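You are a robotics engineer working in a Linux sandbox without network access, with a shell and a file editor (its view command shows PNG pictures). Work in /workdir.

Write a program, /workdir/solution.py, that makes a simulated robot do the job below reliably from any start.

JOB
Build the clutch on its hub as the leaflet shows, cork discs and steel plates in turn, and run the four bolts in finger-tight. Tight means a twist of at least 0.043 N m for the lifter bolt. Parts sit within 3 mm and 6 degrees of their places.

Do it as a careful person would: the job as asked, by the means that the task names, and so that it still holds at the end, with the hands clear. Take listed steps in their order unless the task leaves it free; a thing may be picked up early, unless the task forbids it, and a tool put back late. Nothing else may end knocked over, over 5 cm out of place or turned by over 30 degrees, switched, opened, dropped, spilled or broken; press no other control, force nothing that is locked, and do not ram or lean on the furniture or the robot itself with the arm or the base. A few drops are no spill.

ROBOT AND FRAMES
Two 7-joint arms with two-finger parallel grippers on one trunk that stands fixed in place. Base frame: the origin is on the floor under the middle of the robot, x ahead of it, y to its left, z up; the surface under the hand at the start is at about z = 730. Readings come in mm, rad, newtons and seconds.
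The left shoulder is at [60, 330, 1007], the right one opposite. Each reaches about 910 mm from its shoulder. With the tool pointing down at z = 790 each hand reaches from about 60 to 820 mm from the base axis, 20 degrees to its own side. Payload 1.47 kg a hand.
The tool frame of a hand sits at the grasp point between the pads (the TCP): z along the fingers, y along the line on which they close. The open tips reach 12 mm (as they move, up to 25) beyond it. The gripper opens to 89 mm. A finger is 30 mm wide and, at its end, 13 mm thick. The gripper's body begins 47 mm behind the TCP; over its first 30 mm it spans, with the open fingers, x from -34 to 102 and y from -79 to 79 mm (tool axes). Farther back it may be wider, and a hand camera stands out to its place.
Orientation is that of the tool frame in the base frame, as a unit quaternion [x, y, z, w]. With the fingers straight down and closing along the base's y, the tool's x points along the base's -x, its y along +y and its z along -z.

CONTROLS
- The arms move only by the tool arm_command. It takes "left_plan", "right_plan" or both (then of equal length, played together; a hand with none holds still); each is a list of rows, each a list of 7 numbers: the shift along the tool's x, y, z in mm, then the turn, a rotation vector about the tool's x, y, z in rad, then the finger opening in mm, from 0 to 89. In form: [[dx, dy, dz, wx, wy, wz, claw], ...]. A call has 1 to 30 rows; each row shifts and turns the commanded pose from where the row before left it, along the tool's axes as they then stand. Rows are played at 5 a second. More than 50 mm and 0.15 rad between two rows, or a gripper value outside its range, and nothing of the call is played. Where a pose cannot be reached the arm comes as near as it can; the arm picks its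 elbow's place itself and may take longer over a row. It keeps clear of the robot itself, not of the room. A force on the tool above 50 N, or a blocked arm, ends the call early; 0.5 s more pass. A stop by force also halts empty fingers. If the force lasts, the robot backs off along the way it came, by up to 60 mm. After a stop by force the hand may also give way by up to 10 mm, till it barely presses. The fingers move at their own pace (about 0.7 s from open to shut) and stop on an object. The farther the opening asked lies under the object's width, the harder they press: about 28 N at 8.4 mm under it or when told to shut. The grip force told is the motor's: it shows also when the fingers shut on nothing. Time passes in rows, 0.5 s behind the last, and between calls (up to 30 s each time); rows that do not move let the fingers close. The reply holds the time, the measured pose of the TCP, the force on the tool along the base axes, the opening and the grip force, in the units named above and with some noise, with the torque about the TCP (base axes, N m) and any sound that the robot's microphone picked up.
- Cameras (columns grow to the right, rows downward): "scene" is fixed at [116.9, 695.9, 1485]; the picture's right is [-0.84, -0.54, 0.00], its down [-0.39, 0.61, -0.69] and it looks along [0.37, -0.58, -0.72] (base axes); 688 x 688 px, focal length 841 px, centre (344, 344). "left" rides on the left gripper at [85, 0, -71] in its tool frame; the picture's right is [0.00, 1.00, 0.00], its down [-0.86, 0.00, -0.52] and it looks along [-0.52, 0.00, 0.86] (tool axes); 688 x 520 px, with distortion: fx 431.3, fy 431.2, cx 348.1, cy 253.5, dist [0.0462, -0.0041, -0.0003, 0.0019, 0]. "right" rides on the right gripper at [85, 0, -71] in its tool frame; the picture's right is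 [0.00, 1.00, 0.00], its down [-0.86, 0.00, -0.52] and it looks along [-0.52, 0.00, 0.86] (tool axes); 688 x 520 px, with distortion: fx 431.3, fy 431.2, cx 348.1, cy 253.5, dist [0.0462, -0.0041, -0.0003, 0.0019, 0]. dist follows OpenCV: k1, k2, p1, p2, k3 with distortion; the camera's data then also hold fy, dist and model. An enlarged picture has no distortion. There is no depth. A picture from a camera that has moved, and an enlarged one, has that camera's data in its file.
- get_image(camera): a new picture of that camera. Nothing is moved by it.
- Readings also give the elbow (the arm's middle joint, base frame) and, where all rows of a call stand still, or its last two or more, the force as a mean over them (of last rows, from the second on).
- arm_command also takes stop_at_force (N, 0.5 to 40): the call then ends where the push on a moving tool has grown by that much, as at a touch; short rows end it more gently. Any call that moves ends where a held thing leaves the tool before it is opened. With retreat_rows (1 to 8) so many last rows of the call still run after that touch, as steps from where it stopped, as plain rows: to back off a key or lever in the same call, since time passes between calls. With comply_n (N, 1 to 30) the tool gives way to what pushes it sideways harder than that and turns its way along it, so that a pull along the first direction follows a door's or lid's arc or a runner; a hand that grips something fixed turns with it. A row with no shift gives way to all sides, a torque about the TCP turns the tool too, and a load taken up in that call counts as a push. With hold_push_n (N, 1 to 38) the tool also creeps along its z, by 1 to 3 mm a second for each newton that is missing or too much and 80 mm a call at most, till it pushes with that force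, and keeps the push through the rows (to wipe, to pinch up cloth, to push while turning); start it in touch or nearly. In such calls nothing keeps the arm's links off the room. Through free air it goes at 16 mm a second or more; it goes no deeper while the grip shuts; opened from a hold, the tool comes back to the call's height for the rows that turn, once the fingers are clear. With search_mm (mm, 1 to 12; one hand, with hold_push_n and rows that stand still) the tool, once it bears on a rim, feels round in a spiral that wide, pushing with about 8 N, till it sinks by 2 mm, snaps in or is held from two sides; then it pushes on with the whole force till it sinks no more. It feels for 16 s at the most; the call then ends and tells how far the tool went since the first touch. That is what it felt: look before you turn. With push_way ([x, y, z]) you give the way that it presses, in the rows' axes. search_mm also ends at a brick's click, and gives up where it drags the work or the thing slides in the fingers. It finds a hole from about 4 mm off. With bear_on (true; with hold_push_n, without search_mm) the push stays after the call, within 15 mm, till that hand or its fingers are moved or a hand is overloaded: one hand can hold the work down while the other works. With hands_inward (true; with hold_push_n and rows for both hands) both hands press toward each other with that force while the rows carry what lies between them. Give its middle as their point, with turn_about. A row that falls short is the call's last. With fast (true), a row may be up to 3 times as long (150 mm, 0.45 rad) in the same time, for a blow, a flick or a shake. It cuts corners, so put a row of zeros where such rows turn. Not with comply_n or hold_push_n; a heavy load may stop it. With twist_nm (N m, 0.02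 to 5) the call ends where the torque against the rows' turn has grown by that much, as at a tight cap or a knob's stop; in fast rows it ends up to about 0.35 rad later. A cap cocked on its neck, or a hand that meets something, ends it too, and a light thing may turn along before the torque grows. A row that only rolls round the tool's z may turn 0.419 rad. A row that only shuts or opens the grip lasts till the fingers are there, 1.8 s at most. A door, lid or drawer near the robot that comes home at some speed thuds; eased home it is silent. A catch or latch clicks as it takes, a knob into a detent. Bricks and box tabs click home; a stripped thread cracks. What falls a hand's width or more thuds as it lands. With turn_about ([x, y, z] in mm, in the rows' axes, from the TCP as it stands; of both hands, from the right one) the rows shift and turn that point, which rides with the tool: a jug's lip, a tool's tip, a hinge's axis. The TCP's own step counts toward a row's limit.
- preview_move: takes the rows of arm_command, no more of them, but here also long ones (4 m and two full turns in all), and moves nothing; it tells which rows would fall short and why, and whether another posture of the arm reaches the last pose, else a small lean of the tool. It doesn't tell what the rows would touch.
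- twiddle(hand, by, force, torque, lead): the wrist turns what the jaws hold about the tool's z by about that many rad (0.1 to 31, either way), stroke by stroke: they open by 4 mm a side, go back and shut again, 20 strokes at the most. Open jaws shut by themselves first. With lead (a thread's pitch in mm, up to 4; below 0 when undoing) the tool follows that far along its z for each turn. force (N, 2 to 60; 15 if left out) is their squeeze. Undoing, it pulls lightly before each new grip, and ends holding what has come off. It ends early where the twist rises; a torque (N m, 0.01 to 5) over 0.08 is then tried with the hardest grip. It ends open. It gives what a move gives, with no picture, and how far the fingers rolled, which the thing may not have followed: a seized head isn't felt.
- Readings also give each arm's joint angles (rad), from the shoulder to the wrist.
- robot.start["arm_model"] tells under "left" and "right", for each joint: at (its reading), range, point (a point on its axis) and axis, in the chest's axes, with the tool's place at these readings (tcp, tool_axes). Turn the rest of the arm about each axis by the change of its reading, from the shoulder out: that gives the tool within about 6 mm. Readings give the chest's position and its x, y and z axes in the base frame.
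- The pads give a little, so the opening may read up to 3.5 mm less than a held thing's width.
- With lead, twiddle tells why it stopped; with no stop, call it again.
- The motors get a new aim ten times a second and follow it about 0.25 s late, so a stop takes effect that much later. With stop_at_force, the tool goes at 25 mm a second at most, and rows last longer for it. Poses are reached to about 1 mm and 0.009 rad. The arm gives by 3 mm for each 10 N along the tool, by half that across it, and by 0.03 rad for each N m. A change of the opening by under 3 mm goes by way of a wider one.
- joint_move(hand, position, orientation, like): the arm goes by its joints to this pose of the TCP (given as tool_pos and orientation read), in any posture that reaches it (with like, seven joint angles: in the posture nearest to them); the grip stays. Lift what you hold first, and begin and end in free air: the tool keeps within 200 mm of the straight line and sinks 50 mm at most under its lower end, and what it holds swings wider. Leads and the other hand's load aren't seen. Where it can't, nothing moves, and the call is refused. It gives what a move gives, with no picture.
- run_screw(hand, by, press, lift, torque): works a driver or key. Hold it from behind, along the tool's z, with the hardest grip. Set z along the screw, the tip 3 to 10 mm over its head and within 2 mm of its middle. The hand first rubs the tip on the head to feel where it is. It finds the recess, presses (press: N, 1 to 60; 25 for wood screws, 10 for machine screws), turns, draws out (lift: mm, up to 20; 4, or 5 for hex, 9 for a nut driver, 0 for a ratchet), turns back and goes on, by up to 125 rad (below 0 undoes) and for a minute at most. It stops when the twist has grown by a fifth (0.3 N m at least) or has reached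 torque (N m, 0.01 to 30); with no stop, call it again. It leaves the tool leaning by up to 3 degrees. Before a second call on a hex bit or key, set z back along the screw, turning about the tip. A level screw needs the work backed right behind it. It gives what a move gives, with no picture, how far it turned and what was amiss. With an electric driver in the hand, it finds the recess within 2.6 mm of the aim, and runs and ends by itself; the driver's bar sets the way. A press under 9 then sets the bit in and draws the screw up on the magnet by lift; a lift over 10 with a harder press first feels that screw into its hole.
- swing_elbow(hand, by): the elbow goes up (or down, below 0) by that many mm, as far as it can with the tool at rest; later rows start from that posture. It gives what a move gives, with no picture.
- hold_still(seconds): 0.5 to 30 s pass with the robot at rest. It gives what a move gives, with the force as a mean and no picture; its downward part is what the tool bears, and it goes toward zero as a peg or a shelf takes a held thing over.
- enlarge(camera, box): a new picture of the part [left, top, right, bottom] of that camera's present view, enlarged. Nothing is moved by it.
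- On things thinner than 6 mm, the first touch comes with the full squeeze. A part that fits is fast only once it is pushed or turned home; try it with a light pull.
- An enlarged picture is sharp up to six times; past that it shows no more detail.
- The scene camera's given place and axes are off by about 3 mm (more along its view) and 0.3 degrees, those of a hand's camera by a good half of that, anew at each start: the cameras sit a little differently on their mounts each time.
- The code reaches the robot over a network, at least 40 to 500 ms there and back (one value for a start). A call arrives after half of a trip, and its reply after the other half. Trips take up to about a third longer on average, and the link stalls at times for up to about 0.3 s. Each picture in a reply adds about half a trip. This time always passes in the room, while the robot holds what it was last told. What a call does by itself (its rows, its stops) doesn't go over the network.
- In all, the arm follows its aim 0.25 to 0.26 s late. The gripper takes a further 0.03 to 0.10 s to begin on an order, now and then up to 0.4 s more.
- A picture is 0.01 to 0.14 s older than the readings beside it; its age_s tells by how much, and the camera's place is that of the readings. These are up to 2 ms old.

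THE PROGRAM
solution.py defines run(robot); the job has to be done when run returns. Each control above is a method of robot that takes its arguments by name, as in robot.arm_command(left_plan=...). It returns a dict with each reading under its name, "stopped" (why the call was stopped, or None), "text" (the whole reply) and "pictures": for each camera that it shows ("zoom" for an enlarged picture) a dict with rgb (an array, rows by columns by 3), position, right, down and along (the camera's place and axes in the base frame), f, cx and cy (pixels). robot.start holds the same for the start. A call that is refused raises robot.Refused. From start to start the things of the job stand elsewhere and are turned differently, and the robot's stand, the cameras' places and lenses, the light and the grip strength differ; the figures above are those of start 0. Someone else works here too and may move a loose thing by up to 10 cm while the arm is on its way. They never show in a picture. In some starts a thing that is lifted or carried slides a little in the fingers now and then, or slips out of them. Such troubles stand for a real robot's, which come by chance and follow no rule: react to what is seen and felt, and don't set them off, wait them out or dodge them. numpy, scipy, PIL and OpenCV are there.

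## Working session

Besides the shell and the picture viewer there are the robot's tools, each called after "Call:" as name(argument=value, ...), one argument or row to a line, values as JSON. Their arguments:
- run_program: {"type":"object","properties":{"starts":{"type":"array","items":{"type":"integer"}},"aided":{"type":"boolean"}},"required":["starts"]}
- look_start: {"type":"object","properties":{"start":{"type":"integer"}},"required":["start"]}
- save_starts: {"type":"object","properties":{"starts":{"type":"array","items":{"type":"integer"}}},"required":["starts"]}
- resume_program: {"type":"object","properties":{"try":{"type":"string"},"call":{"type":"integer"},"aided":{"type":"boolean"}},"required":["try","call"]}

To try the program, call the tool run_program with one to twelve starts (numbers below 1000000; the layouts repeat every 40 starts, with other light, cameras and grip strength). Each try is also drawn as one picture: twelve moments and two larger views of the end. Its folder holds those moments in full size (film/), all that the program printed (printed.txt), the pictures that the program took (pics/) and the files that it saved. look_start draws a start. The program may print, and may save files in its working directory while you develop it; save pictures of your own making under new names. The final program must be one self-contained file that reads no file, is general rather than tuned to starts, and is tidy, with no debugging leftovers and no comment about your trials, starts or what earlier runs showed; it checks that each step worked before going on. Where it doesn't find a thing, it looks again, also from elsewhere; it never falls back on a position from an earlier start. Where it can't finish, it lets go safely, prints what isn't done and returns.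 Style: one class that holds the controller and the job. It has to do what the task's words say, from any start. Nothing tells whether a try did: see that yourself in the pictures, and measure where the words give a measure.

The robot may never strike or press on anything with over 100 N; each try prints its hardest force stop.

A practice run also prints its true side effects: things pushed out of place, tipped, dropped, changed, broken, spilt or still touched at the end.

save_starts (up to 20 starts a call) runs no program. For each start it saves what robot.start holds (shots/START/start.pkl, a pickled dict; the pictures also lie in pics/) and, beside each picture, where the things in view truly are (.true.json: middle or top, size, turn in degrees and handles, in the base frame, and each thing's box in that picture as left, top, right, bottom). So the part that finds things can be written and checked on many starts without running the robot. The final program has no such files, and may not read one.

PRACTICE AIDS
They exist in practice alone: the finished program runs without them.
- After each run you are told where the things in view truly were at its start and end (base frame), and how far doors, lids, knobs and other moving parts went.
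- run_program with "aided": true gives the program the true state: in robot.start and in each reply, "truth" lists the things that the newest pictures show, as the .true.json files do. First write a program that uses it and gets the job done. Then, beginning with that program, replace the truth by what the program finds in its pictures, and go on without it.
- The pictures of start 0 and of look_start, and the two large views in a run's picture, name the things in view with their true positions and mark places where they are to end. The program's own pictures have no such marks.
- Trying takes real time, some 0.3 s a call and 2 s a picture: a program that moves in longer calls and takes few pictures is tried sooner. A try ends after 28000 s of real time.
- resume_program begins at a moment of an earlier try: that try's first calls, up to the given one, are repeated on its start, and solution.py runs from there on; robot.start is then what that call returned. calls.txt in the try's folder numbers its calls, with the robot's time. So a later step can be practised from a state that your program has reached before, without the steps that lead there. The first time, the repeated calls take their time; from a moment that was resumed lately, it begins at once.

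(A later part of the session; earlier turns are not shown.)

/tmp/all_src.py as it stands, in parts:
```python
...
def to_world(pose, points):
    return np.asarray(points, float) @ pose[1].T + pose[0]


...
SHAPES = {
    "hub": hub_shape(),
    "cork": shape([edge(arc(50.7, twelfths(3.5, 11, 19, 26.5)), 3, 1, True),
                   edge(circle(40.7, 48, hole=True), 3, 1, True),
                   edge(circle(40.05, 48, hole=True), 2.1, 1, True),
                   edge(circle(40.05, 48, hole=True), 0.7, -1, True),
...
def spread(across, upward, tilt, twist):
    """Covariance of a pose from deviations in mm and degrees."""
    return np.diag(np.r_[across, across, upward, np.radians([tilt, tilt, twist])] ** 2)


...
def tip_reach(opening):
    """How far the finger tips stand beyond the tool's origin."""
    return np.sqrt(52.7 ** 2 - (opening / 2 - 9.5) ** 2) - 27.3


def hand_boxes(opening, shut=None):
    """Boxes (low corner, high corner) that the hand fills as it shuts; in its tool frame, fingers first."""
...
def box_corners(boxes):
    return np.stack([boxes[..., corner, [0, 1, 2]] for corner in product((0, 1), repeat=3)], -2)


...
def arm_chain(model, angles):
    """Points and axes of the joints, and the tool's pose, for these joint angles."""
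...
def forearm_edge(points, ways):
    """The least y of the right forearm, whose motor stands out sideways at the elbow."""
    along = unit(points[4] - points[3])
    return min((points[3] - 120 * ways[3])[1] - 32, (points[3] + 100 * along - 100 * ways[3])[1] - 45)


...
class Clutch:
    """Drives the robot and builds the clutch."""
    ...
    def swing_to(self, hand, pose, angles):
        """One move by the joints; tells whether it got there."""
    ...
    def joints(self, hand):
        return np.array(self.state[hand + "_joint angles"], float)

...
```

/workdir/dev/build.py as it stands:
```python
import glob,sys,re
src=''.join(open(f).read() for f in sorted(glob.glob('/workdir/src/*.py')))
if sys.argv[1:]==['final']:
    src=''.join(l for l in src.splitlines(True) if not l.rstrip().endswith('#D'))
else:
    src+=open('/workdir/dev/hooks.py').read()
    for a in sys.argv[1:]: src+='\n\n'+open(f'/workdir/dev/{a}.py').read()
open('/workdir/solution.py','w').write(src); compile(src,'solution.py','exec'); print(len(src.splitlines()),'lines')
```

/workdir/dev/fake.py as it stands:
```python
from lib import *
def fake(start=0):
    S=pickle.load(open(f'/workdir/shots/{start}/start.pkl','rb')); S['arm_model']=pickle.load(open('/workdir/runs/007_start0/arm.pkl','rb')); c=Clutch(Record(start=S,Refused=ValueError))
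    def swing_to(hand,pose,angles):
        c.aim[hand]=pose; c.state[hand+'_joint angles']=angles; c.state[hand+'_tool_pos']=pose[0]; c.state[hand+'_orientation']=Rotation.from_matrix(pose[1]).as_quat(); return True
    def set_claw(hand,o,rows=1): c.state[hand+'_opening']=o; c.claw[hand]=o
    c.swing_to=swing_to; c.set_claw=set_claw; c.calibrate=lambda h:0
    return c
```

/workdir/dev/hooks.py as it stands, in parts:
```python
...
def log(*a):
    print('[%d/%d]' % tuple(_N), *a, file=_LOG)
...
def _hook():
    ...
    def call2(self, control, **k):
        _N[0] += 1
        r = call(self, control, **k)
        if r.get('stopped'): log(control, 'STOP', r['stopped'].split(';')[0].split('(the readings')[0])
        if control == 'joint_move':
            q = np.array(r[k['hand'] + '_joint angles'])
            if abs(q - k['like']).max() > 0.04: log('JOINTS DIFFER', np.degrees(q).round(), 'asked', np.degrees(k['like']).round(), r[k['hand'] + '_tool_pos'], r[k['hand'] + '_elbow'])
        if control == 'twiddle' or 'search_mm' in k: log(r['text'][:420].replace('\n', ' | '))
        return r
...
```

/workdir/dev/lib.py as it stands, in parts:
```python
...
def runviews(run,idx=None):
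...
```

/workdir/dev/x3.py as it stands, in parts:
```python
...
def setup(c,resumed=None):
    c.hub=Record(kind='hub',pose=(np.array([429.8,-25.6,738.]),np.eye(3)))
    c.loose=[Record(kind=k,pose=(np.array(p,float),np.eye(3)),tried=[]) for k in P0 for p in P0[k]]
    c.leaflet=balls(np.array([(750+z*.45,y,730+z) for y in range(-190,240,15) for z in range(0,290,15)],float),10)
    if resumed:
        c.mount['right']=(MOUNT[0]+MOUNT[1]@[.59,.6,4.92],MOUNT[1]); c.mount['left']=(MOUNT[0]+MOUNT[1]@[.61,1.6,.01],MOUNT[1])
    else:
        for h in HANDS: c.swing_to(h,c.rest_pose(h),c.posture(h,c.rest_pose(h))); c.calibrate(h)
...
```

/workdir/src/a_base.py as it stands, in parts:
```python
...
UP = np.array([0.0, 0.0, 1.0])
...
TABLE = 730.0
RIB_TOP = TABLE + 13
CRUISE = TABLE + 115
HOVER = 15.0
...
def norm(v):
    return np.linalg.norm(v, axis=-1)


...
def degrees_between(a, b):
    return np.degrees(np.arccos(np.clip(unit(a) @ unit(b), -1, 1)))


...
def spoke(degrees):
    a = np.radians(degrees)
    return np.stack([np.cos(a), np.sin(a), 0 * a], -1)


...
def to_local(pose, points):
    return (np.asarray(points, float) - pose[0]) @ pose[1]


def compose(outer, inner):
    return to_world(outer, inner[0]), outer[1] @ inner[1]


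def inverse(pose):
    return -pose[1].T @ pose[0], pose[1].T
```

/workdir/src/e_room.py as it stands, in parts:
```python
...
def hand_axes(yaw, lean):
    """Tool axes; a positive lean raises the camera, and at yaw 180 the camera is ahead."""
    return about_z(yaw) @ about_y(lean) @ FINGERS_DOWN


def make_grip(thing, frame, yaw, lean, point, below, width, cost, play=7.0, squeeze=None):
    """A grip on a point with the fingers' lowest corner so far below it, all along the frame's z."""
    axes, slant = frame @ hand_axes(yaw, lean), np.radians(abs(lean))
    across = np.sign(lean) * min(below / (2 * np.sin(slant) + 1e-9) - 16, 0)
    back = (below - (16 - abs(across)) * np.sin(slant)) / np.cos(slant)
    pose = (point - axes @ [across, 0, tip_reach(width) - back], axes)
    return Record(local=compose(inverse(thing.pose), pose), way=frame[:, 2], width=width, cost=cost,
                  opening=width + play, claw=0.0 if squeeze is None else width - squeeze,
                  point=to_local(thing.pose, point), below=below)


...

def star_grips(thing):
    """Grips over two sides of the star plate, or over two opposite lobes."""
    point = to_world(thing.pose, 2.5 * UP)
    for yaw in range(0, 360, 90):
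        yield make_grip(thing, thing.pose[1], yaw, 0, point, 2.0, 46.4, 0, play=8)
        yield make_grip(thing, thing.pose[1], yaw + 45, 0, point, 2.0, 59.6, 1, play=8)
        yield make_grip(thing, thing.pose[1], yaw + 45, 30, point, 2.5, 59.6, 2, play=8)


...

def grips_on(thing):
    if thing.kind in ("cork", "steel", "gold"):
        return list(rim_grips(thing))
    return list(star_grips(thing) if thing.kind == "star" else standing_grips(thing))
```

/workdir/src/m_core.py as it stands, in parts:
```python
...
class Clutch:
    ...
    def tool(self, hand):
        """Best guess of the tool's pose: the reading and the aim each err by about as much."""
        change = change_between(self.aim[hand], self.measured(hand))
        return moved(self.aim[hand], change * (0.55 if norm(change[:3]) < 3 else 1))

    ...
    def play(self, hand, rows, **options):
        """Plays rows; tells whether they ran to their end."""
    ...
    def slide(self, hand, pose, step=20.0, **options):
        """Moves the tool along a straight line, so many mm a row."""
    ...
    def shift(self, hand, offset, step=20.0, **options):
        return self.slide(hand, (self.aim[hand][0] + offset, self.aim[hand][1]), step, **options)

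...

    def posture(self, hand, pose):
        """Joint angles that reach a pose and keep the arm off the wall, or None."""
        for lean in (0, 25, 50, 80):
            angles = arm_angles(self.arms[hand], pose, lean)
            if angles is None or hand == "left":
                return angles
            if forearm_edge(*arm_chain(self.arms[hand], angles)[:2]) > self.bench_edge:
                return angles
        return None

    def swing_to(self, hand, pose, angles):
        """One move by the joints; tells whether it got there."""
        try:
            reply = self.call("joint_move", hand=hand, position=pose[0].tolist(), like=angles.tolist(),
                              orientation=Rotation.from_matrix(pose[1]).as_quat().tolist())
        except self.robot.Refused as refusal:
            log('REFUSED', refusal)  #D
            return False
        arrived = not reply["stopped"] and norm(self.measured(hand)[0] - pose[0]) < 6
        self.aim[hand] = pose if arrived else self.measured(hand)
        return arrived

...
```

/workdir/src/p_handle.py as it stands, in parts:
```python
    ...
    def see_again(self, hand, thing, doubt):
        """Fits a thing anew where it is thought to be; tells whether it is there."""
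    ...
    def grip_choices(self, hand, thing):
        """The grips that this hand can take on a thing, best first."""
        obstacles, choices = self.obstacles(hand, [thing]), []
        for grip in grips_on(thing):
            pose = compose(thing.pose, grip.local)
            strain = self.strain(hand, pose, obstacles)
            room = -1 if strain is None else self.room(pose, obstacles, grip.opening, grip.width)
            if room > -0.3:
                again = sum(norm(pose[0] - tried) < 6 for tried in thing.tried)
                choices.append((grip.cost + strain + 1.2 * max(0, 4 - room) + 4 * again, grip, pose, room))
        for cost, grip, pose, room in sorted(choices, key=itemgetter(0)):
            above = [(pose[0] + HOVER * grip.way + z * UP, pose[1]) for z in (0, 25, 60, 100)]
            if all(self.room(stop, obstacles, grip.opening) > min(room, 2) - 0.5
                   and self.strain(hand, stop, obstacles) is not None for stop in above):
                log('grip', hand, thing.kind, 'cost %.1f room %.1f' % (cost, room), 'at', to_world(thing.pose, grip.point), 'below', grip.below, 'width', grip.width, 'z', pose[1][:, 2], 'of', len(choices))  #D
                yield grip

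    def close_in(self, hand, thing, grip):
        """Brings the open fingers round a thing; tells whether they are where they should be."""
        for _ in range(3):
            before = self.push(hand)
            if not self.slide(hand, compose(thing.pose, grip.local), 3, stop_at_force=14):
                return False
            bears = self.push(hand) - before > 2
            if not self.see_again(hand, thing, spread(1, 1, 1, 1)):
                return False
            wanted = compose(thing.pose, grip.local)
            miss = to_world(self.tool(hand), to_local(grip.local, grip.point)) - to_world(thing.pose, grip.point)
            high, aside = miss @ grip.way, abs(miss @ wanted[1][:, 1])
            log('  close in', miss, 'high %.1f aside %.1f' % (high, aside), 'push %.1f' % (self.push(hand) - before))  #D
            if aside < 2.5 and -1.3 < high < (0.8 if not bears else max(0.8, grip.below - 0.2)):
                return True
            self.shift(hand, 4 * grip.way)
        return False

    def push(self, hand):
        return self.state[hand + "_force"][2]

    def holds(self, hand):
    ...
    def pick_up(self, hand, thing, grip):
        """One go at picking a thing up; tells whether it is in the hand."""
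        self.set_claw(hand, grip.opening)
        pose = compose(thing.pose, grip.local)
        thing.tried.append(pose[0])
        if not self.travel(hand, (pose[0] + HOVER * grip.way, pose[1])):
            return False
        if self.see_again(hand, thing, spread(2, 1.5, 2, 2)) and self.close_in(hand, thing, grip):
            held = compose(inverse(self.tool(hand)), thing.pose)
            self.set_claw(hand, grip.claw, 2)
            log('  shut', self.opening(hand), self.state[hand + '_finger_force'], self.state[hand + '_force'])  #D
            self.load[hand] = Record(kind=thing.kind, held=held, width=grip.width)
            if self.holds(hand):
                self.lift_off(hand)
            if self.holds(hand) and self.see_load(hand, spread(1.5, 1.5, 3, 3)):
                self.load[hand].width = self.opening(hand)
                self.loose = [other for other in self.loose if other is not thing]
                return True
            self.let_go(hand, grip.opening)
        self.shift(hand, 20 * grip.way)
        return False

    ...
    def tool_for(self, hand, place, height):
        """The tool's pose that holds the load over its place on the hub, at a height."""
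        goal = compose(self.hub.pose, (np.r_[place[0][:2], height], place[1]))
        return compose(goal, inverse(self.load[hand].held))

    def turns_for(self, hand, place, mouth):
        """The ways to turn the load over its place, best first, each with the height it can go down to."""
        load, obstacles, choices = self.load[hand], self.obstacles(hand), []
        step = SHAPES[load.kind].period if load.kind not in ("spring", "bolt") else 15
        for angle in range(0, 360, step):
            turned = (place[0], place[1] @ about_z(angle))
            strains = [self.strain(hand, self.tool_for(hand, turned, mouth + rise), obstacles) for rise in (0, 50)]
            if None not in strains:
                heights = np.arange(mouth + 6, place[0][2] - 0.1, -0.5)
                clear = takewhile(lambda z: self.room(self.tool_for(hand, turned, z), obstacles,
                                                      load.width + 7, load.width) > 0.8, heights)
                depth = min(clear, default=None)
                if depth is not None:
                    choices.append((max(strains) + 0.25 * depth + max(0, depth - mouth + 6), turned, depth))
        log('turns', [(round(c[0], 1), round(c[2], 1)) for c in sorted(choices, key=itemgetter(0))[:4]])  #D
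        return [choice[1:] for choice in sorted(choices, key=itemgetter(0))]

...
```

```bash
cd /workdir && cut -c1-210 runs/026_start0/log.txt
```

```text
[5/1] joint_move STOP stopped (right hand): the arm was blocked
[5/1] JOINTS DIFFER [  0.  29.  -6. 112.  82.  15. -93.] asked [   6.   38.  -11.  105.  138.   10. -136.] [686.3, -395.1, 823.4] [248.5, -333.1, 1239.0]
[15/2] 45 0 3 [(13.9, 7.8), (3.3, 13.9, 8.1)]
[28/3] 45 0 3 [(13.6, 13.0), (5, 13.6, 13.0)]
[41/4] 45 0 3 [(13.8, 15.4), (7, 13.8, 15.6)]
[46/4] JOINTS DIFFER [ -1.  22.  -5. 118.  36.  21. -57.] asked [  2.  22.  -7. 118.  38.  21. -58.] [650.2, -379.8, 838.6] [220.2, -338.0, 1259.1]
[49/5] JOINTS DIFFER [  1.  39.   2. 124.   7. -28.  -5.] asked [  2.  39.  -0. 124.   4. -28.  -2.] [687.9, -319.2, 773.6] [284.5, -324.4, 1202.9]
[54/5] 45 0 3 [(13.6, 25.8), (11, 13.6, 25.9)]
[62/6] JOINTS DIFFER [  -4.   38.    4.  105. -121.   13.  130.] asked [  -1.   38.    0.  104. -122.   12.  133.] [700.9, -315.7, 774.7] [280.8, -341.3, 1208.4]
[67/6] 45 15 3 [(10.8, 6.4), (3.3, 10.8, 6.1)]
[75/7] JOINTS DIFFER [  -4.   37.    4.  105. -122.   14.  131.] asked [  -1.   37.    0.  105. -122.   12.  133.] [699.2, -316.1, 774.3] [279.9, -343.0, 1210.2]
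[80/7] 45 15 3 [(10.8, 16.2), (5, 10.8, 16.0)]
[93/8] 45 15 3 [(10.7, 17.2), (7, 10.7, 17.3)]
[106/9] 45 15 3 [(11.1, 27.9), (11, 11.1, 27.5)]
[114/10] JOINTS DIFFER [  1.  39.   1. 124.   5. -28.  -4.] asked [  2.  39.   0. 124.   3. -28.  -1.] [686.7, -319.7, 773.9] [286.2, -323.2, 1201.1]
[119/10] 45 0 9 [(14.0, 6.6), (3.3, 14.0, 6.8)]
[132/11] 45 0 9 [(13.9, 12.0), (5, 13.9, 12.2)]
[145/12] 45 0 9 [(14.2, 16.2), (7, 13.3, 15.7)]
[158/13] arm_command STOP stopped in row 4 (right hand): the held thing left the tool
[158/13] 45 0 9 [(13.2, 26.8), (11, 2.4, 0.0)]
[162/13] JOINTS DIFFER [  0.  21.  -5. 119.  36.  20. -56.] asked [  3.  21.  -7. 119.  38.  20. -58.] [647.6, -369.6, 839.5] [216.3, -336.3, 1260.1]
[170/14] 45 15 9 [(10.9, 7.0), (3.3, 10.9, 6.6)]
[183/15] 45 15 9 [(11.0, 16.8), (5, 11.0, 16.2)]
[188/15] JOINTS DIFFER [  2.  21.  -4. 120.  35.  19. -53.] asked [  5.  21.  -8. 120.  38.  19. -55.] [647.3, -352.8, 839.3] [215.5, -330.3, 1262.0]
[191/16] JOINTS DIFFER [  -0.   37.    2.  106. -125.   12.  134.] asked [   2.   37.    0.  106. -127.   11.  136.] [692.8, -290.7, 773.6] [277.0, -327.7, 1211.7]
[196/16] 45 15 9 [(10.8, 16.9), (7, 10.8, 16.3)]
[209/17] 45 15 9 [(10.6, 27.6), (11, 10.6, 28.0)]
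[217/18] JOINTS DIFFER [ 21.  40. -26. 109. -70.  -8.  87.] asked [ 19.  40. -25. 108. -77.  -8.  93.] [696.2, -291.9, 774.9] [279.5, -272.6, 1200.7]
[222/18] 37 15 4 [(10.9, 14.1), (4.5, 10.9, 14.2)]
[230/19] JOINTS DIFFER [ -0.  36.   2. 122.  -4. -14.  -0.] asked [  0.  36.   0. 122. -14. -15.   9.] [685.0, -295.1, 775.0] [274.8, -323.9, 1215.3]
[235/19] arm_command STOP stopped in row 6 (right hand): the held thing left the tool
[235/19] 37 0 4 [(13.6, 10.9), (4.5, 8.9, 0.0)]
[242/20] JOINTS DIFFER [  4.  34.   0. 119.   8.  -3.  -7.] asked [  4.  34.   0. 119.   2.  -3.  -2.] [680.1, -292.4, 774.0] [265.8, -315.8, 1220.3]
[247/20] 30 15 4 [(11.4, 13.9), (4.5, 11.4, 13.7)]
[252/20] JOINTS DIFFER [  2.  20.  -4. 122.  36.  18. -54.] asked [  5.  20.  -8. 122.  39.  19. -56.] [638.5, -351.7, 839.1] [208.0, -329.5, 1263.7]
```

```bash
cd /workdir/dev && cat > q.py <<'EOF'
from fake import *
c=fake(); h='right'
q=np.radians([0,29,-6,112,82,15,-93]); P,W,T=arm_chain(c.arms[h],q); print(T,P[3:],W[3:],sep='\n'); print(to_world(T,box_corners(hand_boxes(21)))[...,1].min(1), forearm_edge(P,W))
print(json.dumps(c.state['arm_model']['right'])[:900])
EOF
python3 q.py; grep -n -i "block" ../runs/0*/printed.txt ../runs/0*/log.txt | cut -c1-200 | head
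```

```text
(array([ 684.27, -406.04,  823.37]), array([[ 0.77,  0.22,  0.6 ],
       [ 0.15, -0.98,  0.16],
       [ 0.62, -0.03, -0.78]]))
[[ 248.7  -335.24 1238.31]
 [ 522.79 -371.5  1021.93]
 [ 522.79 -371.5  1021.93]
 [ 594.44 -430.39  940.75]]
[[ 0.09  0.99 -0.05]
 [ 0.62 -0.1  -0.77]
 [ 0.78  0.1   0.62]
 [ 0.6   0.16 -0.78]]
[-428.05 -400.75 -435.13 -394.18 -459.65 -407.97 -508.73 -423.9  -488.49 -433.7  -459.   -507.24] -490.02148436371453
{"at": [0.943, -0.25185, -0.46688, 2.13628, -0.11921, 1.2336, -2.61311], "range": [[-3.05433, 3.05433], [-2.02458, 2.05949], [-3.05433, 3.05433], [-0.05236, 3.15905], [-3.05433, 3.05433], [-1.65806, 3.10669], [-3.05433, 3.05433]], "point": [[60.0, -330.0, 0.0], [60.0, -330.0, 0.0], [17.1, -389.1, 283.8], [62.9, -366.2, 295.4], [368.6, -198.4, 254.7], [368.6, -198.4, 254.7], [434.3, -160.1, 157.7]], "axis": [[0.0, 0.0, 1.0], [-0.8094, 0.5873, 0.0], [-0.1464, -0.2017, 0.9684], [-0.4667, 0.8773, 0.1122], [0.8149, 0.4758, -0.331], [-0.5043, 0.8635, 0.0], [-0.0001, -0.0001, -1.0]], "slides": [false, false, false, false, false, false, false], "tcp": [434.2, -160.1, 7.9], "tool_axes": [[-1.0, 0.0, 0.0001], [0.0, 1.0, -0.0001], [-0.0001, -0.0001, -1.0]]}
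../runs/010_start0/printed.txt:5:arm_command stopped in row 5 (right hand): the arm was blocked (forearm on something outside); the commanded pose is now the measured one
../runs/010_start0/printed.txt:7:arm_command stopped in row 2 (right hand): the arm was blocked (forearm on something outside); the commanded pose is now the measured one
../runs/010_start0/printed.txt:10:arm_command stopped in row 4 (right hand): the arm was blocked; the commanded pose is now the measured one
../runs/010_start27/printed.txt:8:arm_command stopped in row 10 (right hand): the arm was blocked; the commanded pose is now the measured one
../runs/010_start35/printed.txt:8:arm_command stopped in row 9 (right hand): the arm was blocked; the commanded pose is now the measured one
../runs/011_start0/printed.txt:16:arm_command stopped in row 3 (right hand): the arm was blocked (forearm on something outside); the commanded pose is now the measured one
../runs/011_start0/printed.txt:18:arm_command stopped in row 2 (right hand): the arm was blocked; the commanded pose is now the measured one
../runs/018_start0/log.txt:9:[87/31] joint_move STOP stopped (right hand): the arm was blocked; the commanded pose is now the measured one
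../runs/025_start0/log.txt:1:[5/1] joint_move STOP stopped (right hand): the arm was blocked (forearm on something outside); the commanded pose is now the measured one
../runs/026_start0/log.txt:1:[5/1] joint_move STOP stopped (right hand): the arm was blocked
```

View /workdir/runs/025_start0/film/11_223s.png

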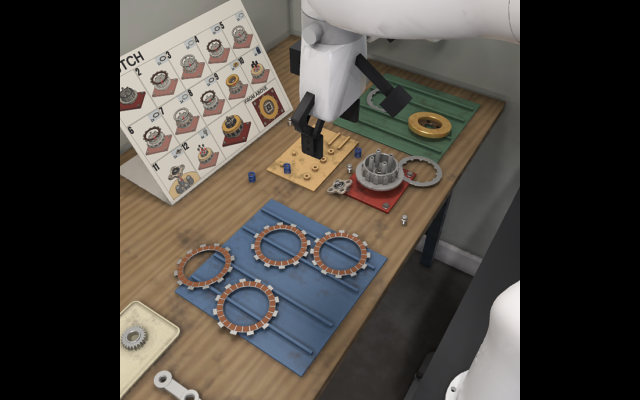

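```bash
cd /workdir && python3 - <<'EOF'
import re
s=open('src/e_room.py').read()
a=s.index('def make_grip'); b=s.index('def star_grips')
s=s[:a]+'''def make_grip(thing, frame, yaw, lean, point, below, width, cost, play=7.0, squeeze=None, least=None):
    """A grip on a point with the fingers' lowest corner so far below it, all along the frame's z."""
    axes, slant = frame @ hand_axes(yaw, lean), np.radians(abs(lean))
    across = np.sign(lean) * min(below / (2 * np.sin(slant) + 1e-9) - 16, 0)
    back = (below - (16 - abs(across)) * np.sin(slant)) / np.cos(slant)
    pose = (point - axes @ [across, 0, tip_reach(width) - back], axes)
    return Record(local=compose(inverse(thing.pose), pose), way=frame[:, 2], width=width, cost=cost,
                  opening=width + play, claw=0.0 if squeeze is None else width - squeeze,
                  point=to_local(thing.pose, point), below=below, least=below - 1.2 if least is None else least,
                  floored=False)


def lies_flat(thing):
    return degrees_between(thing.pose[1][:, 2], UP) < 1.6 and thing.pose[0][2] < RIB_TOP - 3


def rim_grips(thing):
    """Pinches across the rim of a disc or plate with the corners of the fingers."""
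    rims = {"cork": [(0, 40.1, 57, 0), (15, 40.1, 51, 1)], "steel": [(15, 40.1, 51.1, 0), (0, 37.3, 51.1, 2)]}
    half, flat = SHAPES[thing.kind].height / 2, lies_flat(thing)
    for first, inner, outer, cost in rims[thing.kind]:
        for angle in range(first, 360, 30):
            point = to_world(thing.pose, spoke(float(angle)) * (inner + outer) / 2 + half * UP)
            free = min(point[2] - half - level for level in (TABLE - 9, *LEVELS) if point[2] - half > level - 1.5)
            for side, lean, beyond in product((-90, 90), (45, 30), (0,) if flat else (2.2, 0.4)):
                penalty = (lean < 45) * (0.5 if beyond > 1 else 3) + (beyond < 1) * 4 + np.clip(3.5 - free, 0, 3.5)
                grip = make_grip(thing, thing.pose[1], angle + side, lean, point, half + beyond, outer - inner,
                                 cost + penalty, squeeze=6, least=half + (0.7 if beyond > 1 else -0.9))
                grip.floored = flat
                yield grip


def plate_grips(thing):
    """Pinches across the raised rim of the pressure plate."""
    for angle, side, (rank, lean) in product(range(0, 360, 15), (-90, 90), enumerate((30, 45))):
        point = to_world(thing.pose, spoke(float(angle)) * 41 + 9.5 * UP)
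        yield make_grip(thing, thing.pose[1], angle + side, lean, point, 4.0, 23.7, rank, least=1.5)


'''+s[b:]
a=s.index('def grips_on')
s=s[:a]+'''def grips_on(thing):
    makers = {"cork": rim_grips, "steel": rim_grips, "gold": plate_grips, "star": star_grips}
    return list(makers.get(thing.kind, standing_grips)(thing))
'''
open('src/e_room.py','w').write(s)
s=open('src/a_base.py').read()
s=s.replace("CRUISE =","LEVELS = (TABLE, TABLE + 6, RIB_TOP)\nCRUISE =")
open('src/a_base.py','w').write(s)
s=open('src/m_core.py').read()
s=s.replace('''    def posture(self''','''    def press(self, hand, force, way=-UP, rows=5, **options):
        """Creeps on along a way until the tool pushes with a force."""
        self.play(hand, [[0, 0, 0, 0, 0, 0, self.claw[hand]]] * rows, hold_push_n=force,
                  push_way=(way @ self.aim[hand][1]).tolist(), **options)

    def posture(self''')
open('src/m_core.py','w').write(s)
s=open('src/p_handle.py').read()
a=s.index('    def close_in'); b=s.index('    def push')
s=s[:a]+'''    def close_in(self, hand, thing, grip):
        """Brings the open fingers round a thing; tells whether they are where they should be."""
        for _ in range(3):
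            before, goal = self.push(hand), compose(thing.pose, grip.local)
            free = self.slide(hand, (goal[0] + grip.floored * UP, goal[1]), 3, stop_at_force=8)
            if grip.floored or not free:
                self.press(hand, 3, -grip.way)
            bears = self.push(hand) - before > 1.7
            if not self.see_again(hand, thing, spread(1, 1, 1, 1)):
                return False
            miss = to_world(self.tool(hand), to_local(grip.local, grip.point)) - to_world(thing.pose, grip.point)
            depth, aside = grip.below - miss @ grip.way, abs(miss @ goal[1][:, 1])
            log('  close in', miss, 'depth %.1f of %.1f aside %.1f' % (depth, grip.below, aside), 'push %.1f' % (self.push(hand) - before))  #D
            if aside < 2.5 and depth > grip.least and (bears or depth < grip.below + 1.4):
                return True
            if bears and aside < 2.5:
                return False
            self.shift(hand, 4 * grip.way)
        return False

'''+s[b:]
s=s.replace('''                    choices.append((max(strains) + 0.25 * depth + max(0, depth - mouth + 6), turned, depth))''','''                    away = abs(self.posture(hand, self.tool_for(hand, turned, mouth)) - self.joints(hand)).max()
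                    choices.append((max(strains) + 0.4 * away + 0.25 * depth + max(0, depth - mouth + 6), turned, depth))''')
s=s.replace("again = sum(norm(pose[0] - tried) < 6 for tried in thing.tried)","again = sum(norm(to_world(thing.pose, grip.point) - tried) < 15 for tried in thing.tried)")
s=s.replace("thing.tried.append(pose[0])","thing.tried.append(to_world(thing.pose, grip.point))")
s=s.replace("[(round(c[0], 1), round(c[2], 1)) for","[(round(float(c[0]), 1), round(float(c[2]), 1)) for")
open('src/p_handle.py','w').write(s)
EOF
python3 dev/build.py x3 x4
```

```text
1174 lines
```

Call:
run_program(
  starts=[0],
)

```text
start 0: the program crashed; ended at 85 s after 67 calls; force stops 0; side effects: cl friction4 is still touched; picture: runs/027_start0/film.png
truly, at the start (base frame, mm): cork clutch disc middle [474.0, 383.0, 744.0], turned 106.0 degrees; steel clutch plate middle [481.0, -411.0, 741.0], turned -176.0 degrees; cork clutch disc middle [396.0, 196.0, 744.0], turned 178.0 degrees; steel clutch plate middle [370.0, -107.0, 738.0], turned -40.0 degrees; cork clutch disc middle [597.0, 355.0, 741.0], turned -44.0 degrees; steel clutch plate middle [563.0, -309.0, 741.0], turned -100.0 degrees; cork clutch disc middle [503.0, 240.0, 744.0], turned -172.0 degrees; gold pressure plate middle [418.0, -262.0, 749.0], turned 74.0 degrees; blue coil spring middle [515.0, -84.0, 741.0], turned -16.0 degrees; blue coil spring middle [641.0, -110.0, 747.0], turned 123.0 degrees; blue coil spring middle [672.0, 117.0, 741.0], turned -106.0 degrees; blue coil spring middle [618.0, 57.0, 747.0], turned -165.0 degrees; star plate middle [493.0, 38.0, 743.0], turned 93.0 degrees; lifter bolt middle [718.0, -96.0, 741.0], turned 109.0 degrees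; lifter bolt middle [332.0, 49.0, 741.0], turned 38.0 degrees; lifter bolt middle [709.0, -281.0, 741.0], turned 83.0 degrees
truly, at the end (base frame, mm): cork clutch disc middle [474.0, 383.0, 744.0], turned 106.0 degrees; steel clutch plate middle [481.0, -411.0, 741.0], turned -176.0 degrees; cork clutch disc middle [431.0, -26.0, 766.0], turned 90.0 degrees; steel clutch plate middle [370.0, -107.0, 738.0], turned -40.0 degrees; cork clutch disc middle [597.0, 355.0, 741.0], turned -44.0 degrees; cork clutch disc middle [503.0, 240.0, 847.0], turned -172.0 degrees; gold pressure plate middle [418.0, -262.0, 749.0], turned 74.0 degrees; blue coil spring middle [515.0, -84.0, 741.0], turned -16.0 degrees; blue coil spring middle [641.0, -110.0, 747.0], turned 123.0 degrees; blue coil spring middle [672.0, 117.0, 741.0], turned -106.0 degrees; blue coil spring middle [618.0, 57.0, 747.0], turned -165.0 degrees; star plate middle [493.0, 38.0, 743.0], turned 93.0 degrees; lifter bolt middle [718.0, -96.0, 741.0], turned 109.0 degrees; lifter bolt middle [332.0, 49.0, 741.0], turned 38.0 degrees; lifter bolt middle [709.0, -281.0, 741.0], turned 83.0 degrees; lifter bolt middle [504.0, -25.0, 741.0], turned 7.0 degrees
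Traceback (most recent call last):
  File "solution.py", line 1171, in run
    for kind,z in STACK: ring(c,kind,z)
                         ~~~~^^^^^^^^^^
  File "solution.py", line 1163, in ring
    assert c.travel(h,c.tool_for(h,turned,depth+14))
           ~~~~~~~~^^^^^^^^^^^^^^^^^^^^^^^^^^^^^^^^^
AssertionError
```

```bash
cd /workdir && grep -v -E "travel (left|right)|again|  load" runs/027_start0/log.txt | cut -c1-170
```

```text
[8/4] JOINTS DIFFER [ 36. -27.   3. 158. -29.  44.  89.] asked [ 39. -27.   0. 158. -30.  45.  90.] [352.4, 171.0, 896.0] [-11.3, 376.7, 1291.9]
[9/5] seen cork [396.75 195.47 743.17] tilt 0.2 yaw -2.2 sc 0.89
[9/5] grip left cork cost 4.4 room 5.2 at [445.26 193.6  744.7 ] below 3.7 width 16.9 z [ 0.03  0.71 -0.7 ] of 148
[14/7]   close in [-0.09  0.22  0.31] depth 3.4 of 3.7 aside 0.1 push 0.6
[15/7]   shut 16.0 12.9 [0.5, 0.3, 0.5]
[17/8] turns [(22.8, 53.8), (24.7, 53.8), (25.4, 54.3)]
[19/8] JOINTS DIFFER [ 53.  12.   4. 127. -75.  39. 118.] asked [ 58.  13.  -0. 127. -74.  38. 118.] [423.2, -74.3, 876.0] [125.4, 236.6, 1281.7]
[20/8] JOINTS DIFFER [ 54.  18.   4. 126. -81.  38. 125.] asked [ 57.  18.  -0. 126. -80.  37. 125.] [422.3, -74.1, 834.1] [139.7, 213.9, 1270.0]
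[22/9]   miss [ 0.42 -0.75 -1.59 -0.88  0.26  0.49] hub [-0.26  1.12  1.21] sc 0.79 F [-0.1, 0.2, 0.4]
[22/9] lined True 53.8
[27/10] RESULT cork [430.79 -25.82 765.56] tilt 0.2 yaw -0.0 sc 0.74 [ 0.5  -0.57 25.87] for [ 0  0 26]
[30/10] JOINTS DIFFER [  1.  -6.  -4. 143.  26.  27. -55.] asked [ -3.  -6.  -0. 143.  27.  27. -55.] [518.8, -334.2, 897.9] [80.6, -332.1, 1303.7]
[31/11] seen steel [ 562.2  -309.95  739.72] tilt 6.2 yaw -10.1 sc 0.87
[31/11] grip right steel cost 1.0 room 4.7 at [ 516.76 -313.65  741.28] below 3.2 width 11.0 z [ 0.06 -0.78 -0.63] of 148
[37/13]   close in [0.64 0.96 0.21] depth 2.9 of 3.2 aside 0.7 push 1.5
[38/13]   shut 10.7 15.7 [0.0, 0.2, 0.2]
[40/14] turns [(22.7, 53.8), (23.5, 54.3), (26.0, 55.3), (26.0, 54.8)]
[45/15]   miss [ 0.74 -1.4  -1.06 -0.04  0.21 -0.18] hub [-0.01  0.74  0.7 ] sc 0.78 F [-0.8, 0.3, 0.0]
[47/16]   miss [ 0.25 -0.59 -1.04  0.12  0.25 -0.18] hub [-0.27  0.76  0.32] sc 0.77 F [-0.4, -0.1, 0.9]
[47/16] lined True 53.8
[52/17] RESULT steel [430.12 -24.75 766.88] tilt 0.4 yaw 0.0 sc 0.78 [ 0.26 -0.03 27.59] for [ 0  0 29]
[56/18] seen cork [504.14 239.75 743.61] tilt 0.2 yaw 7.8 sc 0.90
[56/18] grip left cork cost 3.4 room 23.0 at [485.78 194.8  744.91] below 3.7 width 16.9 z [ 0.66 -0.26 -0.71] of 170
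[62/20]   close in [ 0.93 -0.83  0.9 ] depth 2.8 of 3.7 aside 0.4 push 0.0
[63/20]   shut 15.9 14.0 [0.1, 0.4, 0.8]
[65/21] turns [(22.8, 53.3), (23.1, 53.3), (23.7, 53.8), (30.4, 57.8)]
[67/21] REFUSED it found no way there; nothing moved
[67/21] NO TRAVEL left [424.44 -74.73 833.39] [ 0.7  -0.   -0.71] [0.71 0.   0.7 ]
```

```bash
cd /workdir && grep -E "travel (left|right)" runs/027_start0/log.txt | tail -3; cd dev; cat > q.py <<'EOF'
from fake import *
c=fake(); h='left'
R=np.array([[.71,0,.7],[0,-1,0],[.7,0,-.71]]).T; R=hand_axes(180,45); print(R)
for z in (833,876):
    q=c.posture(h,(np.array([424.4,-74.7,z]),R)); P,W,T=arm_chain(c.arms[h],q); print(np.degrees(q),P[3:])
v=runviews('027')[21]; print(np.degrees(v.q))
EOF
python3 q.py
```

```text
[54/17] travel left 1 [459.76 265.73 896.37] [  8. -18.  -0. 155.  21.  23. -40.]
[57/18] travel left 2 [479.58 197.15 785.48] [ 13.  24.  -0. 161.  -8. -50.  -1.]
[65/21] travel left 4 [424.44 -74.73 833.39] [ 57.  18.  -0. 125. -79.  37. 124.]
[[ 0.71 -0.    0.71]
 [-0.   -1.   -0.  ]
 [ 0.71  0.   -0.71]]
[ 57.33  18.36  -0.   125.47 -79.59  37.24 124.8 ] [[ 137.73  210.58 1268.95]
 [ 280.6   -12.23 1038.22]
 [ 280.6   -12.23 1038.22]
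 [ 318.49  -74.61  938.94]]
[ 57.68  12.62  -0.   126.23 -73.17  38.63 117.01] [[ 122.64  232.82 1281.85]
 [ 274.34   -6.92 1074.95]
 [ 274.34   -6.92 1074.95]
 [ 318.49  -74.61  981.94]]
[ 11.57  20.63   0.57 162.32  -9.91 -47.9   -0.52]
```

```bash
cd /workdir/dev; cat > q.py <<'EOF'
from fake import *
c=fake(); h='left'
v=runviews('027')[21]; hi=(v.aim[0]+UP*75,v.aim[1]); ov=np.array([424.4,-74.7,876]); half=((hi[0]+ov)/2+[-40,0,80],hand_axes(180,0))
a=c.posture(h,hi); b=c.posture(h,half); print(np.degrees(a),np.degrees(b),hi[0],half[0])
for s in np.linspace(0,1,6):
    P,W,T=arm_chain(c.arms[h],a+s*(b-a)); print(T[0],P[3],P[4],P[6])
b=c.posture(h,(ov,hand_axes(180,45)))
for s in np.linspace(0,1,6):
    P,W,T=arm_chain(c.arms[h],a+s*(b-a)); print(T[0],T[1][:,2],P[4])
EOF
python3 q.py; tail -4 ../runs/027_start0/calls.txt
```

```text
[  9.78  -0.91   0.   165.3  -18.51 -30.11   7.62] [ 37.47  -4.3   -0.   124.08   0.01  60.22  37.46] [479.37 196.96 871.68] [411.89  61.13 953.84]
[479.37 196.96 871.68] [ 108.17  322.09 1301.19] [272.52 293.76 992.2 ] [381.45 238.11 977.31]
[497.44 177.24 867.71] [ 103.81  318.49 1301.74] [ 308.93  262.31 1022.34] [414.39 208.34 988.44]
[501.17 152.18 874.67] [  99.23  315.65 1302.24] [ 336.05  225.43 1059.21] [ 435.4   174.08 1007.46]
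[488.49 122.47 891.61] [  94.52  313.58 1302.7 ] [ 352.54  185.54 1101.91] [ 442.57  136.55 1033.5 ]
[458.51  90.68 918.03] [  89.79  312.28 1303.13] [ 357.72  145.3  1149.43] [ 434.78   97.91 1065.77]
[411.89  61.13 953.84] [  85.15  311.71 1303.51] [ 351.59  107.48 1200.63] [ 411.9    61.21 1103.64]
[479.37 196.96 871.68] [ 0.65 -0.27 -0.71] [272.52 293.76 992.2 ]
[459.98 115.73 848.13] [ 0.49 -0.32 -0.81] [ 301.87  245.59 1005.69]
[436.18  58.15 831.01] [ 0.39 -0.25 -0.88] [ 318.55  187.82 1020.85]
[421.75  16.12 825.92] [ 0.41 -0.13 -0.9 ] [ 320.28  123.86 1037.56]
[420.39 -24.18 839.19] [ 0.53 -0.03 -0.85] [ 305.67   57.57 1055.65]
[424.4 -74.7 876. ] [ 0.71  0.   -0.71] [ 274.34   -6.92 1074.95]
63 81.5 s arm_command
64 83.3 s arm_command
65 83.4 s enlarge
66 85.3 s joint_move
```

```bash
cd /workdir; cat > dev/x5.py <<'EOF'
def run(robot):
    c=Clutch(robot); setup(c,True); h='left'; c.claw[h]=10.9
    a=c.joints(h); hi=c.aim[h]; log(np.degrees(a),hi[0]); half=(np.array([411.9,61.1,953.8]),hand_axes(180,0)); b=c.posture(h,half)
    def back(): log('  back',c.swing_to(h,hi,a))
    r=c.swing_to(h,half,b); log('same',r)
    if r: back()
    for s in (.05,.15,.3,.6):
        q=a+s*(b-a); r=c.swing_to(h,arm_chain(c.arms[h],q)[2],q); log(s,r)
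        if r:
            r=c.swing_to(h,half,b); log('  then',r)
            if r: break
    log(robot.preview_move(left_plan=[[0,0,-50,0,0,0,11]])['text'][:300])
EOF
python3 dev/build.py x3 x5
```

```text
1180 lines
```

Call:
resume_program(
  try="027_start0",
  call=66,
)

```text
start 0: the program ran to its end; ended at 92 s after 6 calls; force stops 0; side effects: cl friction4 is still touched; picture: runs/028_start0/film.png
truly, at the start (base frame, mm): cork clutch disc middle [474.0, 383.0, 744.0], turned 106.0 degrees; steel clutch plate middle [481.0, -411.0, 741.0], turned -176.0 degrees; cork clutch disc middle [396.0, 196.0, 744.0], turned 178.0 degrees; steel clutch plate middle [370.0, -107.0, 738.0], turned -40.0 degrees; cork clutch disc middle [597.0, 355.0, 741.0], turned -44.0 degrees; steel clutch plate middle [563.0, -309.0, 741.0], turned -100.0 degrees; cork clutch disc middle [503.0, 240.0, 744.0], turned -172.0 degrees; gold pressure plate middle [418.0, -262.0, 749.0], turned 74.0 degrees; blue coil spring middle [515.0, -84.0, 741.0], turned -16.0 degrees; blue coil spring middle [641.0, -110.0, 747.0], turned 123.0 degrees; blue coil spring middle [672.0, 117.0, 741.0], turned -106.0 degrees; blue coil spring middle [618.0, 57.0, 747.0], turned -165.0 degrees; star plate middle [493.0, 38.0, 743.0], turned 93.0 degrees; lifter bolt middle [718.0, -96.0, 741.0], turned 109.0 degrees; lifter bolt middle [332.0, 49.0, 741.0], turned 38.0 degrees; lifter bolt middle [709.0, -281.0, 741.0], turned 83.0 degrees
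truly, at the end (base frame, mm): cork clutch disc middle [475.0, 383.0, 744.0], turned 106.0 degrees; steel clutch plate middle [481.0, -411.0, 741.0], turned -176.0 degrees; cork clutch disc middle [430.0, -25.0, 766.0], turned 90.0 degrees; steel clutch plate middle [370.0, -107.0, 738.0], turned -40.0 degrees; cork clutch disc middle [597.0, 356.0, 741.0], turned -44.0 degrees; steel clutch plate middle [430.0, -25.0, 769.0], turned -90.0 degrees; cork clutch disc middle [397.0, 110.0, 930.0], turned -141.0 degrees; gold pressure plate middle [418.0, -262.0, 749.0], turned 74.0 degrees; blue coil spring middle [515.0, -84.0, 741.0], turned -16.0 degrees; blue coil spring middle [641.0, -110.0, 747.0], turned 123.0 degrees; blue coil spring middle [672.0, 117.0, 741.0], turned -106.0 degrees; blue coil spring middle [618.0, 57.0, 747.0], turned -165.0 degrees; star plate middle [493.0, 38.0, 743.0], turned 93.0 degrees; lifter bolt middle [718.0, -96.0, 741.0], turned 109.0 degrees; lifter bolt middle [332.0, 49.0, 741.0], turned 38.0 degrees; lifter bolt middle [709.0, -281.0, 741.0], turned 83.0 degrees
```

```bash
cd /workdir && cut -c1-310 runs/028_start0/log.txt
```

```text
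[0/0] [  7.91  -1.38   1.09 165.01 -20.68 -29.62   9.11] [479.1 197.3 874.3]
[1/0] REFUSED it found no way there; nothing moved
[1/0] same False
[2/0] 0.05 True
[3/0] REFUSED it found no way there; nothing moved
[3/0]   then False
[4/0] JOINTS DIFFER [ 10.  -2.   3. 159. -19. -16.  14.] asked [ 12.  -2.   1. 159. -18. -16.  13.] [495.6, 184.5, 870.8] [102.3, 320.1, 1301.8]
[4/0] 0.15 True
[5/0]   then True
[5/0] every row is in reach
```

```bash
cd /workdir && python3 - <<'EOF'
s=open('src/m_core.py').read()
s=s.replace('''    def swing_to(self, hand, pose, angles):
        """One move by the joints; tells whether it got there."""''','''    def swing_to(self, hand, pose, angles, splits=3):
        """A move by the joints, split up if it is refused; tells whether it got there."""''')
s=s.replace('''            log('REFUSED', refusal)  #D
            return False
''','''            log('REFUSED', refusal)  #D
            between = 0.6 * self.joints(hand) + 0.4 * angles
            return (splits > 0 and self.swing_to(hand, arm_chain(self.arms[hand], between)[2], between, splits - 1)
                    and self.swing_to(hand, pose, angles, splits - 1))
''')
open('src/m_core.py','w').write(s)
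s=open('dev/hooks.py').read()
s=s.replace("> 0.04: log","> 0.13: log")
open('dev/hooks.py','w').write(s)
EOF
python3 dev/build.py x3 x4
```

```text
1176 lines
```

Call:
run_program(
  starts=[0],
)

```text
start 0: the program ran to its end; ended at 302 s after 234 calls; force stops 0; side effects: cl pressure is still touched; picture: runs/029_start0/film.png
truly, at the start (base frame, mm): cork clutch disc middle [474.0, 383.0, 744.0], turned 106.0 degrees; steel clutch plate middle [481.0, -411.0, 741.0], turned -176.0 degrees; cork clutch disc middle [396.0, 196.0, 744.0], turned 178.0 degrees; steel clutch plate middle [370.0, -107.0, 738.0], turned -40.0 degrees; cork clutch disc middle [597.0, 355.0, 741.0], turned -44.0 degrees; steel clutch plate middle [563.0, -309.0, 741.0], turned -100.0 degrees; cork clutch disc middle [503.0, 240.0, 744.0], turned -172.0 degrees; gold pressure plate middle [418.0, -262.0, 749.0], turned 74.0 degrees; blue coil spring middle [515.0, -84.0, 741.0], turned -16.0 degrees; blue coil spring middle [641.0, -110.0, 747.0], turned 123.0 degrees; blue coil spring middle [672.0, 117.0, 741.0], turned -106.0 degrees; blue coil spring middle [618.0, 57.0, 747.0], turned -165.0 degrees; star plate middle [493.0, 38.0, 743.0], turned 93.0 degrees; lifter bolt middle [718.0, -96.0, 741.0], turned 109.0 degrees; lifter bolt middle [332.0, 49.0, 741.0], turned 38.0 degrees; lifter bolt middle [709.0, -281.0, 741.0], turned 83.0 degrees
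truly, at the end (base frame, mm): cork clutch disc middle [431.0, -25.0, 775.0], turned 0.0 degrees; steel clutch plate middle [430.0, -25.0, 773.0], turned -90.0 degrees; cork clutch disc middle [430.0, -26.0, 766.0], turned 90.0 degrees; steel clutch plate middle [431.0, -25.0, 778.0], turned -30.0 degrees; cork clutch disc middle [429.0, -25.0, 780.0], turned -90.0 degrees; steel clutch plate middle [430.0, -25.0, 769.0], turned -30.0 degrees; cork clutch disc middle [430.0, -25.0, 771.0], turned -150.0 degrees; gold pressure plate middle [430.0, -26.0, 818.0], turned 90.0 degrees; blue coil spring middle [515.0, -84.0, 741.0], turned -16.0 degrees; blue coil spring middle [641.0, -110.0, 747.0], turned 123.0 degrees; blue coil spring middle [672.0, 117.0, 741.0], turned -106.0 degrees; blue coil spring middle [618.0, 57.0, 747.0], turned -165.0 degrees; star plate middle [493.0, 38.0, 743.0], turned 93.0 degrees; lifter bolt middle [718.0, -96.0, 741.0], turned 109.0 degrees; lifter bolt middle [332.0, 49.0, 741.0], turned 38.0 degrees; lifter bolt middle [504.0, -25.0, 741.0], turned 7.0 degrees
```

```bash
cd /workdir && grep -v -E "travel (left|right)|again|  load|turns|seen|shut" runs/029_start0/log.txt | cut -c1-150
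```

```text
[9/5] grip left cork cost 4.2 room 5.2 at [445.4  193.89 744.87] below 3.7 width 16.9 z [ 0.03  0.71 -0.7 ] of 151
[14/7]   close in [-0.54 -0.22  0.71] depth 3.0 of 3.7 aside 0.5 push 0.9
[22/9]   miss [-0.09 -0.4  -2.04 -1.05  0.02  0.39] hub [-0.62  0.26  0.76] sc 0.79 F [0.5, 0.2, 0.0]
[22/9] lined True 53.3
[27/10] RESULT cork [430.22 -24.96 766.55] tilt 0.1 yaw 0.2 sc 0.77 [-0.12 -0.43 25.7 ] for [ 0  0 26]
[31/11] grip right steel cost 1.0 room 4.5 at [ 517.46 -313.27  741.18] below 3.2 width 11.0 z [ 0.06 -0.78 -0.62] of 148
[37/13]   close in [0.51 0.15 0.23] depth 3.0 of 3.2 aside 0.5 push 1.0
[42/14] JOINTS DIFFER [ 38.  -3.  12. 145. -72.  42. 123.] asked [ 51.  -3.   0. 145. -72.  42. 124.] [411.3, -68.0, 873.3] [80.2, -299.7, 1303.1]
[43/14] JOINTS DIFFER [ 38.   4.  12. 144. -80.  41. 133.] asked [ 50.   4.  -0. 145. -79.  41. 133.] [411.2, -67.5, 832.3] [110.2, -277.7, 1296.9]
[45/15]   miss [ 0.22 -1.31 -0.68 -0.06  0.35  0.16] hub [0.04 0.66 0.47] sc 0.79 F [-0.8, 0.1, 0.8]
[47/16]   miss [-0.27 -0.3  -0.72  0.08  0.04  0.28] hub [-0.06  0.58  0.15] sc 0.82 F [1.0, 0.1, -0.3]
[47/16] lined True 53.3
[52/17] RESULT steel [430.07 -24.41 767.1 ] tilt 0.1 yaw 0.4 sc 0.78 [ 0.47  0.22 27.86] for [ 0  0 29]
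[56/18] grip left cork cost 3.2 room 23.0 at [485.78 195.16 745.04] below 3.7 width 16.9 z [ 0.66 -0.27 -0.7 ] of 170
[62/20]   close in [ 0.75 -0.87  0.61] depth 3.1 of 3.7 aside 0.5 push 2.7
[67/21] REFUSED it found no way there; nothing moved
[73/22]   miss [ 0.08 -1.23 -1.24 -0.37  0.13 -0.23] hub [0.12 1.73 1.38] sc 0.82 F [0.3, -0.7, 0.6]
[75/23]   miss [-1.15  0.62 -1.31 -0.1  -0.04 -0.18] hub [0.87 0.91 1.32] sc 0.81 F [0.7, -0.5, 0.3]
[77/24]   miss [-0.83  0.22 -1.14 -0.09 -0.19 -0.16] hub [0.86 1.06 1.35] sc 0.81 F [-0.1, 1.6, -0.3]
[77/24] lined True 53.3
[82/25] RESULT cork [429.94 -24.72 769.93] tilt 0.4 yaw 0.5 sc 0.78 [-0.42  0.43 30.31] for [ 0  0 31]
[86/26] grip right steel cost 0.8 room 23.9 at [ 435.48 -401.95  741.8 ] below 3.2 width 11.0 z [-0.14 -0.54 -0.83] of 56
[91/27] arm_command STOP stopped in row 5 (right hand): the force on the tool changed by as much as was asked
[93/28]   close in [-0.12 -0.23  1.99] depth 1.2 of 3.2 aside 0.1 push 4.3
[97/29] grip right steel cost 1.4 room 21.3 at [ 466.01 -367.87  749.31] below 3.2 width 11.0 z [-0.67 -0.08 -0.74] of 56
[103/31]   close in [-0.3  -0.69 -0.19] depth 3.2 of 3.2 aside 0.6 push 0.2
[111/33]   miss [-0.59 -2.12 -0.75  0.05  0.41 -0.01] hub [0.4  1.44 1.52] sc 0.75 F [0.7, -1.3, -0.5]
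[113/34]   miss [-0.11 -0.6  -0.39 -0.1  -0.14  0.13] hub [-0.37  1.35  0.48] sc 0.76 F [0.3, 0.7, 0.2]
[113/34] lined True 55.3
[118/35] RESULT steel [429.51 -24.64 771.6 ] tilt 0.2 yaw -0.0 sc 0.78 [-0.59  0.08 32.39] for [ 0  0 34]
[122/36] grip left cork cost 3.6 room 23.1 at [461.66 429.58 745.01] below 3.7 width 16.9 z [ 0.68  0.19 -0.7 ] of 168
[128/38]   close in [-0.3   0.55  0.13] depth 3.6 of 3.7 aside 0.6 push -0.4
[137/40]   miss [-0.   -0.44 -0.51  0.39 -0.13 -0.27] hub [-0.42  0.65  0.5 ] sc 0.80 F [-0.5, 0.1, 3.0]
[137/40] lined True 52.8
[142/41] RESULT cork [430.64 -24.41 773.47] tilt 0.5 yaw -0.5 sc 0.72 [ 0.7   0.24 34.7 ] for [ 0  0 36]
[146/42] grip right steel cost 8.7 room 5.9 at [ 332.18 -133.37  735.67] below 1.0 width 11.0 z [ 0.42 -0.57 -0.71] of 45
[148/42] JOINTS DIFFER [ 53.  -3.   8. 143. -43.  69. 143.] asked [ 62.  -3.  -0. 143. -43.  70. 144.] [329.0, -129.4, 874.7] [75.5, -297.5, 1300.0]
[153/44]   close in [-0.62 -0.36 -3.14] depth 4.1 of 1.0 aside 0.8 push -0.1
[157/45]   close in [ 0.44 -0.16 -3.87] depth 4.9 of 1.0 aside 0.1 push 0.0
[161/46]   close in [ 0.52  0.12 -3.53] depth 4.5 of 1.0 aside 0.4 push -0.2
[166/47] grip right steel cost 5.2 room 6.3 at [ 350.42 -148.14  734.79] below 1.0 width 11.0 z [-0.63  0.31 -0.71] of 46
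[173/49]   close in [ 0.03  1.28 -1.18] depth 2.2 of 1.0 aside 1.1 push 6.1
[183/51]   miss [-0.9  -0.9  -0.94 -1.    0.4   0.28] hub [1.03 0.26 0.48] sc 0.80 F [0.9, -0.2, 0.1]
[185/52]   miss [-0.86 -0.35 -1.11  0.07  0.26  0.26] hub [1.47 0.3  1.22] sc 0.78 F [0.1, 0.7, 0.5]
[185/52] lined True 53.3
[190/53] RESULT steel [430.46 -25.97 776.06] tilt 0.1 yaw 0.0 sc 0.78 [ 0.61 -0.37 36.86] for [ 0  0 39]
[194/54] grip left cork cost 0.5 room 17.4 at [630.4  391.04 734.99] below 3.7 width 16.9 z [ 0.21 -0.34 -0.92] of 152
[200/56]   close in [ 0.24 -0.37  0.48] depth 3.2 of 3.7 aside 0.2 push 0.8
[208/58]   miss [-0.73 -0.94 -0.95  0.56 -0.95 -0.25] hub [1.13 1.27 1.67] sc 0.71 F [0.4, 0.5, -0.8]
[210/59]   miss [ 0.34  0.26 -0.5   0.19  0.33 -0.19] hub [0.05 0.64 0.66] sc 0.76 F [0.1, 0.2, 0.0]
[210/59] lined True 54.3
[215/60] RESULT cork [428.6  -25.31 777.89] tilt 0.5 yaw 0.4 sc 0.73 [-1.15 -0.18 38.72] for [ 0  0 41]
[219/61] grip right gold cost 0.6 room 37.4 at [ 455.96 -242.58  753.55] below 4.0 width 23.7 z [ 0.24 -0.33 -0.92] of 65
[225/63]   close in [-0.7   0.55  0.43] depth 3.6 of 4.0 aside 0.3 push -0.7
[232/65]   miss [-0.15  0.57 -0.48  0.07  0.11  0.  ] hub [0. 0. 0.] sc 0.00 F [-0.5, -0.7, -1.0]
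[234/66]   miss [-0.18  0.15 -0.13  0.17  0.07 -0.02] hub [0. 0. 0.] sc 0.00 F [0.0, 0.2, -1.9]
[234/66] lined True 66.6
```

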